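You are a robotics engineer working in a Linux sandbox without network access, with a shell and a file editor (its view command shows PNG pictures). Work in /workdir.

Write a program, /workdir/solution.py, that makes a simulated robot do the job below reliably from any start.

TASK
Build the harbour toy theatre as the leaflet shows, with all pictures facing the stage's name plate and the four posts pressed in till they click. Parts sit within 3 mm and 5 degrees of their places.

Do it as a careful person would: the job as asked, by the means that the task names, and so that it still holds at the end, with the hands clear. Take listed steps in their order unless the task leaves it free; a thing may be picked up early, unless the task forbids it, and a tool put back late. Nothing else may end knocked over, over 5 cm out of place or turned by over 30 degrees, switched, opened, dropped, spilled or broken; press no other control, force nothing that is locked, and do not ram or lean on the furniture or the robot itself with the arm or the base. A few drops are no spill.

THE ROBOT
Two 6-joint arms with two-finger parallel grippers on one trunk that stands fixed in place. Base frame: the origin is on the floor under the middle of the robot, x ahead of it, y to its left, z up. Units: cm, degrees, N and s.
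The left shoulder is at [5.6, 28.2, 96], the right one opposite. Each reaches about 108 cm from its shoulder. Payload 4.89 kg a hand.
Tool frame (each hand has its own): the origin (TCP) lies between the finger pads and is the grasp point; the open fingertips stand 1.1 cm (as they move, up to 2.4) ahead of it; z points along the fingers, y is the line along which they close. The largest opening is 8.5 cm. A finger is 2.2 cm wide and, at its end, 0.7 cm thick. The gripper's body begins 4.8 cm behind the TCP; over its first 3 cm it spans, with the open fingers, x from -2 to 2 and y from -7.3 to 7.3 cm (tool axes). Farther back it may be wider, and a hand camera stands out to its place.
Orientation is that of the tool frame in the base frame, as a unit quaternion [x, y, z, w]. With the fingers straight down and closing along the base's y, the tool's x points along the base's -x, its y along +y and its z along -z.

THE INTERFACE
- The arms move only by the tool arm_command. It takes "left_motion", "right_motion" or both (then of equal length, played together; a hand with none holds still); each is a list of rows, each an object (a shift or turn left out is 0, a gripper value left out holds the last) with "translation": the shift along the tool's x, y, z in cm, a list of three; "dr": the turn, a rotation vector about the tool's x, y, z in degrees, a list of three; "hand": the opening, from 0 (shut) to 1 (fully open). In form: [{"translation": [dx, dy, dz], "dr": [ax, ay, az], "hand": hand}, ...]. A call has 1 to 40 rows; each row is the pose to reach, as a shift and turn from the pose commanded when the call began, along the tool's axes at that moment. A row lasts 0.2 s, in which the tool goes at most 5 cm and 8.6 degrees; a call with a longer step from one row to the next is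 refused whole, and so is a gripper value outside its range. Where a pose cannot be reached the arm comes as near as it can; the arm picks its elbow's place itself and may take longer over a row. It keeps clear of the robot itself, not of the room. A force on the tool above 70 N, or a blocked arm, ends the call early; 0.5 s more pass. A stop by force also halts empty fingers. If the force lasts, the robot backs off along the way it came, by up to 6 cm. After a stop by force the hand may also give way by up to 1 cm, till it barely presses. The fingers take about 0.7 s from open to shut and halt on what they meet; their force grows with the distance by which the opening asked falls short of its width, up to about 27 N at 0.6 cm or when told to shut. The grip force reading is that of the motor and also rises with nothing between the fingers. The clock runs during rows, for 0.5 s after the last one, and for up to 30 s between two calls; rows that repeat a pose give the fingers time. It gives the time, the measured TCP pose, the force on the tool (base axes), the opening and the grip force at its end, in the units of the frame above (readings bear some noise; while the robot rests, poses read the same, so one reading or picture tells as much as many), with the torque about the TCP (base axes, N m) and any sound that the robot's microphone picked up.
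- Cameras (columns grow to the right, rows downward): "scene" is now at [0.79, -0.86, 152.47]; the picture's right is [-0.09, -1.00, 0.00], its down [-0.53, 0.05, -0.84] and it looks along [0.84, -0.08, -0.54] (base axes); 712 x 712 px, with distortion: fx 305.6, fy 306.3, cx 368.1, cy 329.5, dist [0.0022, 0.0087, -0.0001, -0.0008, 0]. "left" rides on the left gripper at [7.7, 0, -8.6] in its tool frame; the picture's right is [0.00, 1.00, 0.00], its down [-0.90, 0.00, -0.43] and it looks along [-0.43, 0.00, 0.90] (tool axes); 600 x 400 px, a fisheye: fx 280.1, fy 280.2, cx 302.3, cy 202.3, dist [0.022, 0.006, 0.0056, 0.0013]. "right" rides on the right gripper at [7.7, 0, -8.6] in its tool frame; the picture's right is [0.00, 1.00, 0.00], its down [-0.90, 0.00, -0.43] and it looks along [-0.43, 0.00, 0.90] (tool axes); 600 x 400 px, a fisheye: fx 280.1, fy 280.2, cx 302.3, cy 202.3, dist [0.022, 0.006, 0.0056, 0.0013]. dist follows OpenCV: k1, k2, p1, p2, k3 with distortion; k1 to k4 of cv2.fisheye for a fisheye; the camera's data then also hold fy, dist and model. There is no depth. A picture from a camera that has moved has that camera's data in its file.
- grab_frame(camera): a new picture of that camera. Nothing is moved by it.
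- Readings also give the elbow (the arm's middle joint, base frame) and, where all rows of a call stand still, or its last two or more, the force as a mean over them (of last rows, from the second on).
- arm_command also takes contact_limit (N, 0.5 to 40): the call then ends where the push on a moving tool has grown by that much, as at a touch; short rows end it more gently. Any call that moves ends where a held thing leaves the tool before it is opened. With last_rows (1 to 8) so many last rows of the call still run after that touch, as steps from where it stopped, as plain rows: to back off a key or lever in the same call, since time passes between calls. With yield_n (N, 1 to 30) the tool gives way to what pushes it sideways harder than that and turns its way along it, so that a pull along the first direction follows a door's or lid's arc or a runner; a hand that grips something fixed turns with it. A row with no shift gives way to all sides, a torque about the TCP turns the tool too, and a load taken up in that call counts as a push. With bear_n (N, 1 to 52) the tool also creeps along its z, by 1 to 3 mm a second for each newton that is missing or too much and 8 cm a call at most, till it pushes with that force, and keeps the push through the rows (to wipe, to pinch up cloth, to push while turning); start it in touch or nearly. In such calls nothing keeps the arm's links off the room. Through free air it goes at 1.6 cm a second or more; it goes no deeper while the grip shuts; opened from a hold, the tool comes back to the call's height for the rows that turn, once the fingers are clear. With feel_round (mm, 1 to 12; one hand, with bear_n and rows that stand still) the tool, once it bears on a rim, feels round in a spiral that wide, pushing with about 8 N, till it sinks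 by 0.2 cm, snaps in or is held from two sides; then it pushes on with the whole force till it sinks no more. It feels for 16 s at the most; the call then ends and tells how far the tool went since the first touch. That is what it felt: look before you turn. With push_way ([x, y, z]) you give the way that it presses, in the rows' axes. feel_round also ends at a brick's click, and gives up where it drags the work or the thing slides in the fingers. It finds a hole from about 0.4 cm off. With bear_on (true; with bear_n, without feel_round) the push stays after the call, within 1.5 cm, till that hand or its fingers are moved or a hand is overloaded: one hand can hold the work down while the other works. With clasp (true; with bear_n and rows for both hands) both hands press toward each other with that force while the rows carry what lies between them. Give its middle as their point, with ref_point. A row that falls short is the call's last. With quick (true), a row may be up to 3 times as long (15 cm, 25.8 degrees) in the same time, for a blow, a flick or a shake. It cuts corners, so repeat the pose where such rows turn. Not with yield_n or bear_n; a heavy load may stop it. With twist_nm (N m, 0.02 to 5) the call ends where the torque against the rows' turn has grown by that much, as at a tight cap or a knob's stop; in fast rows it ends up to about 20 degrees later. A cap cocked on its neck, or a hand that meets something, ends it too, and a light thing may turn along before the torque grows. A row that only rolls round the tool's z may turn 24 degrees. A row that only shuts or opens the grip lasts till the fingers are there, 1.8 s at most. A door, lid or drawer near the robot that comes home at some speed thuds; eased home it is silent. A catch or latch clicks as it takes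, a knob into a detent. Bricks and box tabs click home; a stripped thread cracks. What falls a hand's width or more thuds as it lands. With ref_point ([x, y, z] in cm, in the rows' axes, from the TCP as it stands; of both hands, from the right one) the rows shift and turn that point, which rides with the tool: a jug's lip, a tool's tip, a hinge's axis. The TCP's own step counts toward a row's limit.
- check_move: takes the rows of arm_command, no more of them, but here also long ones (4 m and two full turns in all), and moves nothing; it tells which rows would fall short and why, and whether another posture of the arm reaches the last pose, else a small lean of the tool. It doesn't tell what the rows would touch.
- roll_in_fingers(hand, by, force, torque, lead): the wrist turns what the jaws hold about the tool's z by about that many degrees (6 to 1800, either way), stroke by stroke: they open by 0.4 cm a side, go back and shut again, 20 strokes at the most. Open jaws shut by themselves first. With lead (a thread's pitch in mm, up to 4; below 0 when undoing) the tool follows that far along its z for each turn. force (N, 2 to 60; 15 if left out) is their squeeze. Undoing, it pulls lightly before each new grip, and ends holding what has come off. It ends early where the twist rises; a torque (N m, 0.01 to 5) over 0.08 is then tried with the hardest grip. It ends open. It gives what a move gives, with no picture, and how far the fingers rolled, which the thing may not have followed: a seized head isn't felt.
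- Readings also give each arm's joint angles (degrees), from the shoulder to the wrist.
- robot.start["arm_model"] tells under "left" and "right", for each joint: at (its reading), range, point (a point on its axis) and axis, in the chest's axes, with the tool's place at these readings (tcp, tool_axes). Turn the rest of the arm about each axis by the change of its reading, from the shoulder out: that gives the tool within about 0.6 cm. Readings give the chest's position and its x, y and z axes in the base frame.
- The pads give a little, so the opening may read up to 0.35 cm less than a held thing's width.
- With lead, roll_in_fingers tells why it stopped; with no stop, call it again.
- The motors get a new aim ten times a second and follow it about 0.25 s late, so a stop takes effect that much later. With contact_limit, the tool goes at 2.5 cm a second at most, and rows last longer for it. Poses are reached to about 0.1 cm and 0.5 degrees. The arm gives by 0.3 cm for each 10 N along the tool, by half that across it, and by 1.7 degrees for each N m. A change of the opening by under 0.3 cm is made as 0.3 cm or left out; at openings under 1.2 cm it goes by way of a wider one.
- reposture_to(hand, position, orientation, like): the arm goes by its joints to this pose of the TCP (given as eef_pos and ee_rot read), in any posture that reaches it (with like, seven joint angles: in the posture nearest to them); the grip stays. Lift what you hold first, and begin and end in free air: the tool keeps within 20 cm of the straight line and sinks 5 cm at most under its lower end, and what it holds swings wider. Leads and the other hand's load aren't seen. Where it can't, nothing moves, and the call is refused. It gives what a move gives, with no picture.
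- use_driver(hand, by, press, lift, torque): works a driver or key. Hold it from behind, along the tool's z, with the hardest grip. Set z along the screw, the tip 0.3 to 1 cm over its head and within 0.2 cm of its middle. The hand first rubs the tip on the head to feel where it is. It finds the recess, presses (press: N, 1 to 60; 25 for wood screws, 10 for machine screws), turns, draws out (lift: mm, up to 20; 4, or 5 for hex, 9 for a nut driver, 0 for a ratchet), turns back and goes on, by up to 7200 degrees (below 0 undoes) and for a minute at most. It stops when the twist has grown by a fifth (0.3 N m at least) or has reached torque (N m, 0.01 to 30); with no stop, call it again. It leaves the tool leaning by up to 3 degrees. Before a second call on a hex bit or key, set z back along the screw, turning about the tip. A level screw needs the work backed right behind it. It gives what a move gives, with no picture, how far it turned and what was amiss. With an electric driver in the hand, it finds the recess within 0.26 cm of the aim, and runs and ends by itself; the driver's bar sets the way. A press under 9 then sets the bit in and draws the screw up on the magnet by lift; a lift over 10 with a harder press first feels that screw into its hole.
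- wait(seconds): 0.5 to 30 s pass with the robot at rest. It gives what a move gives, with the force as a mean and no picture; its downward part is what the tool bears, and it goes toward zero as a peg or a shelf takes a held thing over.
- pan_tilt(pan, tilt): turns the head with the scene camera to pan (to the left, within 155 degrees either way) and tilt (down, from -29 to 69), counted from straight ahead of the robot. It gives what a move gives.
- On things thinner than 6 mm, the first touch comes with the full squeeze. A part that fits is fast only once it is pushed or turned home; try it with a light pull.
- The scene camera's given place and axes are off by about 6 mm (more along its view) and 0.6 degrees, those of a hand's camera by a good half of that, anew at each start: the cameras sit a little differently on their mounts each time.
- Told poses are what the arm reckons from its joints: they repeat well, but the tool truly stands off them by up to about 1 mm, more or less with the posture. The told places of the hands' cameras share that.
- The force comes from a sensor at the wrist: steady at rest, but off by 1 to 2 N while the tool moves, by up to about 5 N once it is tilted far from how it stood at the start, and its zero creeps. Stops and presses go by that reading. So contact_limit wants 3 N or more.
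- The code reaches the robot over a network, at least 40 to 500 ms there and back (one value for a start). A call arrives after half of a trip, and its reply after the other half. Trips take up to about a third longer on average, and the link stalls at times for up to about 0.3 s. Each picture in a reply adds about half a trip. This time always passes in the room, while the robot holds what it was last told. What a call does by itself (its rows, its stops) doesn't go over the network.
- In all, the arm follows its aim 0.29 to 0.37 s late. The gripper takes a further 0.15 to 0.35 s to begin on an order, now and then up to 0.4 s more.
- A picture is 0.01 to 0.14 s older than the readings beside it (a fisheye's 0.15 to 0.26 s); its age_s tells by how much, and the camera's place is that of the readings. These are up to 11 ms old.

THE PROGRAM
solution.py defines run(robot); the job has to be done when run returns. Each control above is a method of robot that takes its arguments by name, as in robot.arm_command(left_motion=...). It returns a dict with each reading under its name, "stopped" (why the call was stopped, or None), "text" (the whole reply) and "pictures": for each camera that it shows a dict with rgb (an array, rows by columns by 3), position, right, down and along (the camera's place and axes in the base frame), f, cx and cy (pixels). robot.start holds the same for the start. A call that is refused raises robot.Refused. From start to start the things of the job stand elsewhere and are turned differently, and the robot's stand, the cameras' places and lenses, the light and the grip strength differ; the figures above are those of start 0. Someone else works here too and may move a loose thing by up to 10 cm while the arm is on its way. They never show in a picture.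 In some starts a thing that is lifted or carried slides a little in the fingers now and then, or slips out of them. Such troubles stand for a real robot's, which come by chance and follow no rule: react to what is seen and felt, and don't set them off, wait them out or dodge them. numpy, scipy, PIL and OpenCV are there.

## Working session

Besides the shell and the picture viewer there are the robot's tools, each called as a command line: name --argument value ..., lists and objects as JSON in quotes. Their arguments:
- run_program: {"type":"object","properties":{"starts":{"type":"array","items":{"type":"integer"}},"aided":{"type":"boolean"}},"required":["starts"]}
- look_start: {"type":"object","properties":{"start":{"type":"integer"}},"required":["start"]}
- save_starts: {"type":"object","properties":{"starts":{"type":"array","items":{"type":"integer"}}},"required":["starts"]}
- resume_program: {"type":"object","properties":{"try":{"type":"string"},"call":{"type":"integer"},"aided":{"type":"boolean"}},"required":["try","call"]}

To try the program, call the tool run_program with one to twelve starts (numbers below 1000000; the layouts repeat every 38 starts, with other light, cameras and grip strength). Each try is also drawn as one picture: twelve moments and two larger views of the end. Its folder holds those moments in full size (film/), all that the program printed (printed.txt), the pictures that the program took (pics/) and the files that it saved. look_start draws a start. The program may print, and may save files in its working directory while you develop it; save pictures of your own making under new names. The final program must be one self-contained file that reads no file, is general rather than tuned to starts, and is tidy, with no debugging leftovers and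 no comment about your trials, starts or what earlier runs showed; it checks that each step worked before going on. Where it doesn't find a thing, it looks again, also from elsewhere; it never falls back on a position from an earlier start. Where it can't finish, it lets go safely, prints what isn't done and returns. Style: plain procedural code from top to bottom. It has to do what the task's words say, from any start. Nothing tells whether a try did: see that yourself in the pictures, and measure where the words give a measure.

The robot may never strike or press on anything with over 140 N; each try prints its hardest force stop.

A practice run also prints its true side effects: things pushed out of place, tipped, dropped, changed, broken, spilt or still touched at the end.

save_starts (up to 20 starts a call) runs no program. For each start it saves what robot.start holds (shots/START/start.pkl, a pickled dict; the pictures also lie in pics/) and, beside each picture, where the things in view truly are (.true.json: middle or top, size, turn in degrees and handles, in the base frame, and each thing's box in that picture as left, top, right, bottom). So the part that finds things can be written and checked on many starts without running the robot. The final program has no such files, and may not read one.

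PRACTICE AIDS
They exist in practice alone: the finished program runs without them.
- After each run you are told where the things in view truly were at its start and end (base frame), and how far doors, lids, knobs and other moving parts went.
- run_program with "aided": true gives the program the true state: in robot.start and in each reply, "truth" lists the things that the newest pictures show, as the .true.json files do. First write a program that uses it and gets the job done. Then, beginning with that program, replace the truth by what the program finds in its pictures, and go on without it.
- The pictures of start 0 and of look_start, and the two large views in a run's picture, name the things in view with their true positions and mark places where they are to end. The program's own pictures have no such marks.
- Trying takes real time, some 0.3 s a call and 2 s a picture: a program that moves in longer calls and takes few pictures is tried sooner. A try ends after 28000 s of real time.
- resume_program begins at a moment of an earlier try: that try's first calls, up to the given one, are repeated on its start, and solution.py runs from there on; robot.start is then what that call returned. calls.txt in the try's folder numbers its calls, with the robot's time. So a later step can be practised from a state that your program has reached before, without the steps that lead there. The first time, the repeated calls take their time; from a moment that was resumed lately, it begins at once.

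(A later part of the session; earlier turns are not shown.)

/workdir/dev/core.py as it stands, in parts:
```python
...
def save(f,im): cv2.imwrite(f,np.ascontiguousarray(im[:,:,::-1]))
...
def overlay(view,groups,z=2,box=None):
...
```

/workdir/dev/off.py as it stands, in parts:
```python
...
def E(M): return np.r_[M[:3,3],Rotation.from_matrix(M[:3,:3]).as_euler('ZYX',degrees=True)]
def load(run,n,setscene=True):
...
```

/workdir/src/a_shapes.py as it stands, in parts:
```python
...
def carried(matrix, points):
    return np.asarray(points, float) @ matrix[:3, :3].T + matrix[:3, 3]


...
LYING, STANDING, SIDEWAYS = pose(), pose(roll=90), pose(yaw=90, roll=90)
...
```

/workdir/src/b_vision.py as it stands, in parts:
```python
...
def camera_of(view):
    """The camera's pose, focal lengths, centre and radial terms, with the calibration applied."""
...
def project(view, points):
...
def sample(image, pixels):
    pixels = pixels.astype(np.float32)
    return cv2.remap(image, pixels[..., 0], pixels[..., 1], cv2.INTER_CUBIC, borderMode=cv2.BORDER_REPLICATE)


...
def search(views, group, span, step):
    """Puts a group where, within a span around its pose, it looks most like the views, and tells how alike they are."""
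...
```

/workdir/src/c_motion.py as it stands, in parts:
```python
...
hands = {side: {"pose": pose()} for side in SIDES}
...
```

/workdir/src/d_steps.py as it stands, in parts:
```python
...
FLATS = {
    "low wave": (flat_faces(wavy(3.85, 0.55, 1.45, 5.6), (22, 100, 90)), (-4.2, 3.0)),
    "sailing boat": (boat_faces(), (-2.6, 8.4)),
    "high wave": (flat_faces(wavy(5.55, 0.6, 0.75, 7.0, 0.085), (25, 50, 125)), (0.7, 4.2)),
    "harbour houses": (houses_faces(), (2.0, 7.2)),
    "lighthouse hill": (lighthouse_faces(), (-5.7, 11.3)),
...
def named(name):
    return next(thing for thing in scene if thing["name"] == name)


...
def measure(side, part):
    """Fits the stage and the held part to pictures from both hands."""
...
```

```bash
cd /workdir && grep -vE "align|search" runs/018_start6/log.txt | sed -n '/^\[141\]/,/^\[172\]/p' | cut -c1-170; grep -vE "align|search" runs/018_start0/log.txt | sed -n '/^\[114\]/,/^\[122\]/p' | cut -c1-170;  grep -vE "align|search" runs/018_start6/log.txt | sed -n '/^\[329\]/,/^\[345\]/p' | cut -c1-170; grep -h start_in runs/018_*/log.txt | grep -vE "post|rail|beam" | python3 -c "
import sys,re,numpy as np
np.set_printoptions(suppress=True,precision=2,linewidth=200)
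A=np.array([[float(x) for x in re.findall(r'-?\d+\.\d*',l)] for l in sys.stdin]); print(A.mean(0),A.std(0)); print(np.sort(A[:,-1]))"
```

```text
[141] measure ('MEAS', 'high wave', 'off', ([ 0.05,  0.01, 13.14, -0.14, -0.19,  0.1 ]), 'inhand', ([ 0.  , -0.01, -0.16,  0.  , -0.11,  0.  ]))
[142] TRUTHMOVE high wave flat [64.2, -3.8, 80.1] -18.0 0 by 11.1
[142] arm_command l {'contact_limit': 10} [64.97, -4.09, 83.59] F [-0.02, 0.06, 0.28] w 0.38  
[144] measure ('MEAS', 'high wave', 'off', ([-0.22,  0.06,  1.61,  0.3 ,  2.76,  0.1 ]), 'inhand', ([-0.23,  0.02, -0.53, -0.  ,  2.83, -0.  ]))
[145] arm_command l {} [64.84, -4.08, 83.57] F [0.33, 0.91, 0.28] w 0.38  
[146] arm_command l {} [64.83, -4.05, 82.68] F [0.18, 0.69, -0.51] w 0.38  
[146] start_in (True, 'high wave', 'off', ([ 0.  , -0.02,  0.66, -0.28, -0.12,  0.09]), 'F', [0.18, 0.69, -0.51])
[147] arm_command l {} [64.79, -4.07, 82.26] F [-2.91, 1.93, 7.95] w 0.38  
[148] arm_command l {} [64.84, -4.08, 82.25] F [-2.4, 1.32, 2.94] w 0.38  
[150] measure ('MEAS', 'high wave', 'off', ([ 0.21,  0.1 ,  0.57, -0.16, -4.28,  0.04]), 'inhand', ([ 0.08,  0.12, -0.19, -0.01, -1.36, -0.02]))
[150] push_home (False, 'high wave', 'off', ([ 0.21,  0.1 ,  0.57, -0.16, -4.28,  0.04]), 'F', [-2.4, 1.32, 2.94])
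[151] arm_command l {} [64.83, -4.06, 84.29] F [0.79, 0.6, -0.68] w 0.38  
[153] measure ('MEAS', 'high wave', 'off', ([ 0.19,  0.  ,  2.68, -0.16, -3.95,  0.07]), 'inhand', ([ 0.09, -0.  , -0.12, -0.  , -1.05,  0.  ]))
[154] arm_command l {'contact_limit': 10} [65.1, -4.17, 83.56] F [0.46, 0.33, -0.63] w 0.38  
[156] measure ('MEAS', 'high wave', 'off', ([-0.29,  0.01,  1.63,  0.2 ,  3.69, -0.49]), 'inhand', ([-0.19, -0.01, -0.49,  0.  ,  2.34,  0.01]))
[157] arm_command l {} [64.92, -4.04, 83.57] F [0.88, 0.14, -0.05] w 0.38  
[158] arm_command l {} [64.94, -4.08, 82.68] F [0.54, 0.53, -0.57] w 0.38  
[158] start_in (True, 'high wave', 'off', ([-0.01, -0.04,  0.7 , -0.38,  0.  ,  0.06]), 'F', [0.54, 0.53, -0.57])
[159] arm_command l {} [64.86, -4.1, 82.23] F [-4.73, 2.43, 9.98] w 0.38  
[160] arm_command l {} [64.9, -4.09, 82.24] F [-1.98, 0.9, 1.78] w 0.38  
[162] measure ('MEAS', 'high wave', 'off', ([ 0.21,  0.1 ,  0.58, -0.36, -4.15,  0.05]), 'inhand', ([ 0.14,  0.13, -0.17, -0.01, -1.93, -0.02]))
[162] push_home (False, 'high wave', 'off', ([ 0.21,  0.1 ,  0.58, -0.36, -4.15,  0.05]), 'F', [-1.98, 0.9, 1.78])
[163] arm_command l {} [64.96, -4.07, 84.36] F [0.09, 0.62, -1.02] w 0.38  
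[165] measure ('MEAS', 'high wave', 'off', ([ 0.23, -0.  ,  2.74, -0.34, -4.08,  0.05]), 'inhand', ([ 0.12,  0.01, -0.13, -0.  , -1.74,  0.01]))
[166] arm_command l {'contact_limit': 10} [65.19, -4.2, 83.57] F [0.66, 0.84, 0.11] w 0.38  
[168] measure ('MEAS', 'high wave', 'off', ([-0.2 ,  0.07,  1.61,  0.42,  3.21,  0.05]), 'inhand', ([-0.14,  0.03, -0.51, -0.  ,  1.83,  0.  ]))
[169] arm_command l {} [65.0, -4.17, 83.49] F [1.34, 0.77, -0.24] w 0.38  
[170] arm_command l {} [64.98, -4.15, 82.65] F [0.01, 0.05, -0.22] w 0.38  
[170] start_in (True, 'high wave', 'off', ([-0.  , -0.03,  0.65, -0.22, -0.03,  0.04]), 'F', [0.01, 0.05, -0.22])
[171] arm_command l {} [64.96, -4.15, 82.28] F [-4.05, 2.51, 8.22] w 0.38  
[172] arm_command l {} [64.93, -4.13, 82.21] F [-0.66, 1.06, 2.25] w 0.38  
[-0.   -0.    0.71  0.05 -0.03 -0.04 -0.1   0.02  0.4 ] [0.04 0.04 0.06 0.18 0.19 0.15 0.69 0.39 0.98]
[-0.89 -0.57 -0.56 -0.51 -0.51 -0.43 -0.33 -0.26 -0.25 -0.22 -0.12 -0.04 -0.01  0.    0.02  0.06  0.08  0.09  0.09  0.1   0.11  0.14  0.19  0.21  0.23  0.28  0.3   0.31  0.32  0.34  0.37  0.45  0.46
  0.59  0.61  0.65  0.7   0.72  0.82  0.88  0.95  2.01  3.35  3.66  3.74]
```

```bash
cd /workdir && cat >> dev/off.py <<'EOF'
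TN={'post':'post','rail':'rail','plain':'plain','sunb':'sunburst','low ':'low wave','high':'high wave','sail':'sailing','harb':'harbour','ligh':'lighthouse','nigh':'night','stag':'stage','hold':'holder','tray':'tray'}
def centre(t): return carried(t['pose'],(t['points'].min(0)+t['points'].max(0))/2)
def truth(run,n,t):
    D=pickle.load(open(f'/workdir/runs/{run}/v/{n:03d}.pkl','rb')); key=[v for k,v in TN.items() if t['name'].startswith(k)][0]
    c=[x for x in D['truth'] or [] if key in x['name']]
    return min(c,key=lambda x:np.linalg.norm(centre(t)-x['centre'])) if c else None
def pair(run,n):
    a=load(run,n-1); b=load(run,n); part=[t for t in scene if t['on'] is hands[a['name']]][0]; return a,b,part
EOF
cat > dev/t5.py <<'EOF'
exec(open('/workdir/dev/off.py').read())
ims=[]
for run,n in (('018_start6',144),('018_start3',170),('018_start5',169),('018_start3',199),('018_start4',84),('018_start5',83)):
    a,b,f=pair(run,n); it=iter([a,b]); look=lambda s:next(it)
    measure(a['name'],f); T=truth(run,n,f) or truth(run,n-1,f)
    print(run,n,f['name'],centre(f)-T['centre'],'tilt',T['tilt'],E(f['pose'])[3:])
    c=project(b,centre(f)).astype(int); x0=np.clip(c[0]-110,0,380); y0=np.clip(c[1]-85,0,230)
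    ims.append(overlay(b,[[f]],3,(x0,y0,x0+220,y0+170))[::-1,::-1])
save('dev/a.png',np.vstack([np.hstack(ims[:3]),np.hstack(ims[3:])]))
EOF
python3 dev/t5.py
```

```text
018_start6 144 high wave [ 0.06 -0.01 -0.29] tilt 0 [-18.17   2.88   0.34]
018_start3 170 harbour houses [-0.05  0.02  0.04] tilt 3 [-0.78 -3.52 -0.12]
018_start5 169 harbour houses [-0.03  0.02 -0.  ] tilt 4 [16.57 -3.67 -0.15]
018_start3 199 lighthouse hill [ 0.03  0.05 -0.03] tilt 4 [-0.23  4.05  0.11]
018_start4 84 low wave [0.1  0.11 0.01] tilt 4 [-175.67    4.36   -0.24]
018_start5 83 low wave [-0.04  0.04  0.04] tilt 2 [16.91  2.31  0.19]
```

View /workdir/dev/a.png

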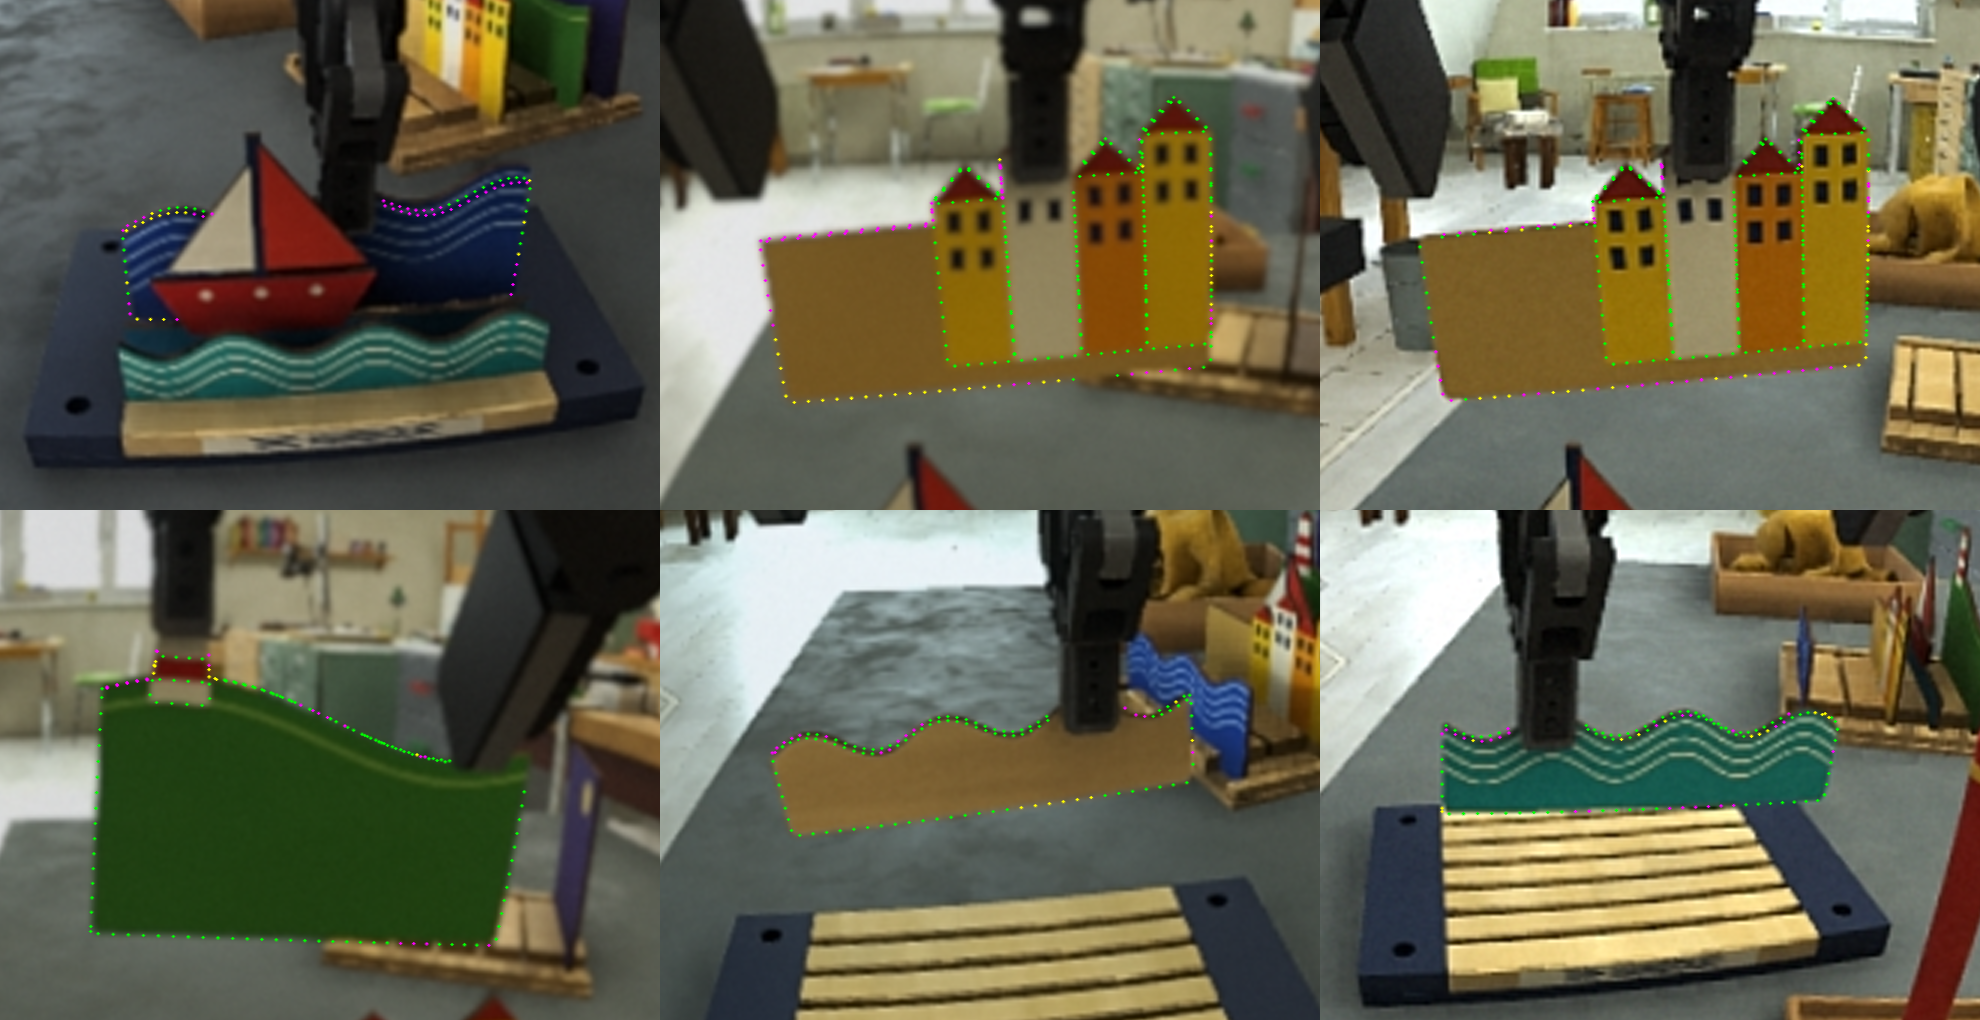

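```bash
cd /workdir && cat > dev/t5.py <<'EOF'
exec(open('/workdir/dev/off.py').read())
import re
acc={}
for f in sorted(glob.glob('runs/018_*/log.txt')):
    run=f.split('/')[1]; seen=set()
    for l in open(f):
        m=re.search(r"\[\s*(\d+)\] measure \('MEAS', '(.*?)'",l)
        if not m or m[2] in seen or not (m[2] in FLATS or 'sunb' in m[2]): continue
        seen.add(m[2]); n=int(m[1]); a,b,p=pair(run,n); it=iter([a,b]); look=lambda s:next(it); measure(a['name'],p)
        front=carried(np.linalg.inv(p['pose']),camera_of(b)[0][:3,3])[1]<0
        xs=np.arange(-10,10,.03); ys=np.arange(16.5,-1,-.03); G=np.stack([*np.meshgrid(xs,ys),np.full((len(ys),len(xs)),.2 if front else -.2)],-1)
        im=sample(b['image'],project(b,carried(p['pose']@STANDING,G)))
        acc.setdefault((m[2],bool(front)),[]).append(im)
pickle.dump({k:(np.mean(v,0),len(v)) for k,v in acc.items()},open('dev/tex.pkl','wb')); print({k:len(v) for k,v in acc.items()})
EOF
python3 dev/t5.py; cat > dev/t6.py <<'EOF'
exec(open('/workdir/dev/off.py').read())
A=pickle.load(open('dev/tex.pkl','rb')); ims=[]
for n in FLATS:
    im=(A[(n,True)][0]*1.4).clip(0,255).astype(np.uint8)
    for c,col in FLATS[n][0]:
        if np.abs(c[:,1]+.2).max()<.01:
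            cv2.polylines(im,[(np.c_[(c[:,0]+10)/.03,(16.5-c[:,2])/.03]*16).astype(np.int32)],True,(255,0,255),1,cv2.LINE_AA,4)
    for z in range(0,16): cv2.putText(im,f'-{z}',(0,int((16.5-z)/.03)+4),0,.4,(0,255,255),1)
    for x in range(-9,10): cv2.putText(im,f'|{x}',(int((x+10)/.03)-2,578),0,.4,(0,255,255),1)
    ims.append(im)
save('dev/a.png',np.vstack([np.hstack(ims[:3])[130:],np.hstack(ims[3:])]))
EOF
python3 dev/t6.py
```

```text
{('low wave', False): 4, ('sailing boat', False): 4, ('high wave', False): 3, ('harbour houses', False): 3, ('lighthouse hill', False): 3, ('night sky', False): 2, ('low wave', True): 4, ('sailing boat', True): 4, ('high wave', True): 4, ('harbour houses', True): 4, ('lighthouse hill', True): 4, ('night sky', True): 4, ('sunburst beam', False): 2}
```

View /workdir/dev/a.png

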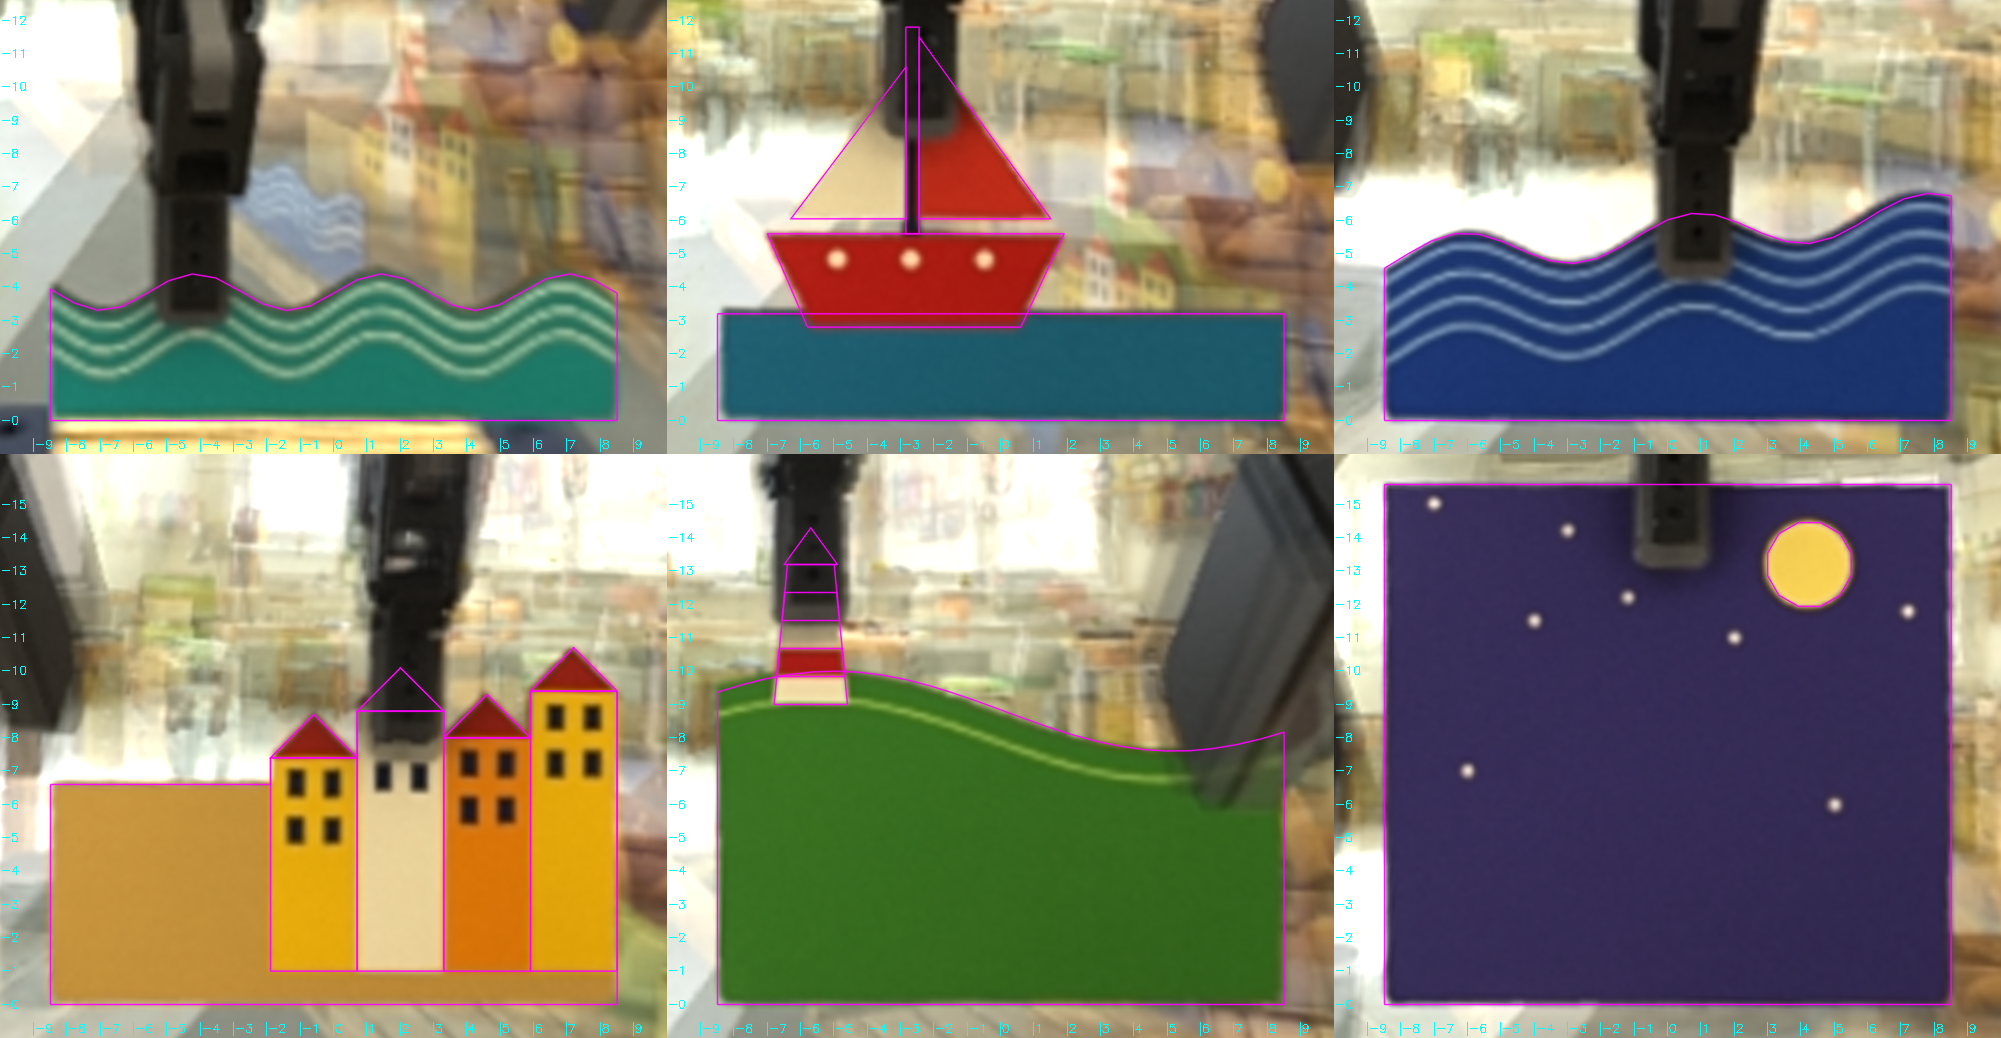

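```bash
cd /workdir && grep -vE "align|search" runs/018_start0/log.txt | awk -F'[][]' '$2>=110 && $2<=131' | cut -c1-170;  grep -vE "align|search" runs/018_start6/log.txt | awk -F'[][]' '$2>=328 && $2<=348' | cut -c1-170; cat > dev/t5.py <<'EOF'
exec(open('/workdir/dev/off.py').read())
ims=[]
for run,n in (('018_start0',433),('018_start6',484)):
    a=load(run,n); f=named('sunburst beam'); ims.append(overlay(a,[[f]],2))
a,b,f=pair('017_start2',398); ims2=[overlay(a,[[f]],2),overlay(b,[[f]],4,(150,100,450,300))]
save('dev/a.png',np.vstack([np.hstack(ims),np.hstack(ims2)]))
EOF
python3 dev/t5.py
```

```text
[110] TRUTHMOVE sailing boat flat [65.2, 0.4, 92.8] 172.0 0 by 27.9
[110] arm_command l {} [67.74, -0.03, 97.88] F [-0.12, 0.62, -0.03] w 0.41  
[112] measure ('MEAS', 'sailing boat', 'off', ([-0.3 ,  0.12, 12.2 ,  0.22,  0.27,  0.2 ]), 'inhand', ([-0.13, -0.02, -0.11, -0.  ,  0.19, -0.  ]))
[113] TRUTHMOVE sailing boat flat [65.0, 0.5, 82.7] 172.0 0 by 10.2
[113] arm_command l {'contact_limit': 10} [67.59, 0.13, 87.72] F [-0.27, -0.11, 0.37] w 0.41  
[115] measure ('MEAS', 'sailing boat', 'off', ([-0.03,  0.01,  2.03,  0.31, -0.25,  0.16]), 'inhand', ([-0.09, -0.01, -0.08, -0.  , -0.36,  0.  ]))
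[116] arm_command l {} [67.51, 0.13, 87.23] F [-0.42, 0.51, 0.19] w 0.41  
[117] arm_command l {} [67.65, 0.07, 86.53] F [2.38, -0.35, 3.66] w 0.41  
[117] start_in (True, 'sailing boat', 'off', ([-0.09, -0.05,  0.85, -0.15, -0.29, -0.29]), 'F', [2.38, -0.35, 3.66])
[118] arm_command l {} [67.6, 0.06, 85.97] F [-0.14, 0.49, 14.11] w 0.41  
[119] arm_command l {} [67.6, 0.07, 85.97] F [2.21, -0.42, 3.56] w 0.41  
[121] measure ('MEAS', 'sailing boat', 'off', ([ 0.07,  0.05,  0.51, -0.24, -3.99, -0.53]), 'inhand', ([ 0.53,  0.06,  0.14, -0.  , -4.5 ,  0.01]))
[121] push_home (False, 'sailing boat', 'off', ([ 0.07,  0.05,  0.51, -0.24, -3.99, -0.53]), 'F', [2.21, -0.42, 3.56])
[122] arm_command l {} [67.5, 0.08, 88.09] F [-0.56, 0.2, -0.13] w 0.41  
[124] measure ('MEAS', 'sailing boat', 'off', ([ 0.1 ,  0.01,  2.62, -0.33, -3.69, -0.53]), 'inhand', ([ 0.45,  0.03,  0.13,  0.  , -3.75,  0.01]))
[125] arm_command l {'contact_limit': 10} [66.91, 0.29, 87.65] F [-0.1, 0.13, 0.34] w 0.41  
[127] measure ('MEAS', 'sailing boat', 'off', ([ 0.03, -0.05,  2.  , -0.2 , -0.29,  0.4 ]), 'inhand', ([ 0.46,  0.03,  0.13, -0.01, -4.12,  0.  ]))
[128] arm_command l {} [66.91, 0.29, 87.15] F [-0.37, 0.29, 0.38] w 0.41  
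[129] arm_command l {} [66.91, 0.28, 86.34] F [-0.39, 0.1, 0.46] w 0.41  
[129] start_in (True, 'sailing boat', 'off', ([ 0.02,  0.02,  0.69,  0.23, -0.25, -0.19]), 'F', [-0.39, 0.1, 0.46])
[130] arm_command l {} [66.97, 0.25, 85.67] F [0.01, 0.2, 5.57] w 0.41  
[131] arm_command l {} [66.96, 0.25, 85.68] F [0.05, 0.16, 1.82] w 0.41  
[328] TRUTHMOVE red theatre post [53.0, -5.3, 103.6] -18.0 0 by 22.7
[328] arm_command r {} [52.97, -5.22, 108.9] F [0.77, -0.15, 0.68] w 1.6  
[330] measure ('MEAS', 'post 2', 'off', ([-0.27, -0.04, 19.81, -0.22,  0.57, -0.09]), 'inhand', ([-0.15, -0.03, -0.05,  0.01,  0.42,  0.  ]))
[331] TRUTHMOVE red theatre post [53.2, -5.3, 85.9] -18.0 1 by 11.9
[331] arm_command r {'contact_limit': 10} [53.11, -5.22, 91.12] F [0.43, -0.18, 0.45] w 1.6  
[333] measure ('MEAS', 'post 2', 'off', ([ 0.1 ,  0.17,  2.01,  0.53,  0.06, -0.  ]), 'inhand', ([-0.15, -0.03, -0.09,  0.01,  0.61,  0.  ]))
[334] arm_command r {} [53.02, -5.22, 90.63] F [0.48, 0.47, 0.42] w 1.6  
[335] arm_command r {} [53.02, -5.23, 90.49] F [-0.57, -0.09, 15.89] w 1.6  
[336] arm_command r {} [53.12, -5.2, 90.43] F [0.65, -0.13, 13.26] w 1.6  
[336] start_in (False, 'post 2', 'off', ([ 0.24,  0.07,  1.32,  0.04, -0.48, -0.  ]), 'F', [0.65, -0.13, 13.26])
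[337] arm_command r {} [53.02, -5.24, 91.18] F [0.58, 0.28, 0.2] w 1.6  
[339] measure ('MEAS', 'post 2', 'off', ([-0.1 , -0.07,  2.14, -0.25,  0.47,  0.02]), 'inhand', ([-0.29, -0.04,  0.02,  0.01,  1.18,  0.  ]))
[340] arm_command r {'contact_limit': 10} [52.99, -5.24, 91.06] F [0.73, 0.15, 0.34] w 1.6  
[342] measure ('MEAS', 'post 2', 'off', ([ 0.01, -0.04,  2.02, -0.08,  0.05,  0.03]), 'inhand', ([-0.23,  0.01, -0.02,  0.  ,  1.06,  0.  ]))
[343] arm_command r {} [53.01, -5.21, 90.53] F [0.7, 0.21, 0.79] w 1.6  
[344] arm_command r {} [53.0, -5.22, 89.75] F [0.21, 0.37, 0.34] w 1.6  
[344] start_in (True, 'post 2', 'off', ([ 0.01, -0.02,  0.71, -0.08,  0.05,  0.03]), 'F', [0.21, 0.37, 0.34])
[345] arm_command r {} [53.07, -5.15, 89.32] F [-0.46, -0.58, 11.91] w 1.6  
[346] arm_command r {} [52.99, -5.16, 89.25] F [-2.77, -0.87, 16.67] w 1.6  heard: snap
[347] arm_command r {} [52.98, -5.17, 89.26] F [0.0, 0.86, 1.5] w 1.6  
[347] push_home (True, 'post 2', 'off', ([ 0.03,  0.06,  0.22,  0.07, -0.16,  0.01]), 'F', [0.0, 0.86, 1.5])
[348] arm_command r {} [52.99, -5.17, 89.25] F [0.35, 0.12, 0.62] w 2.56  
```

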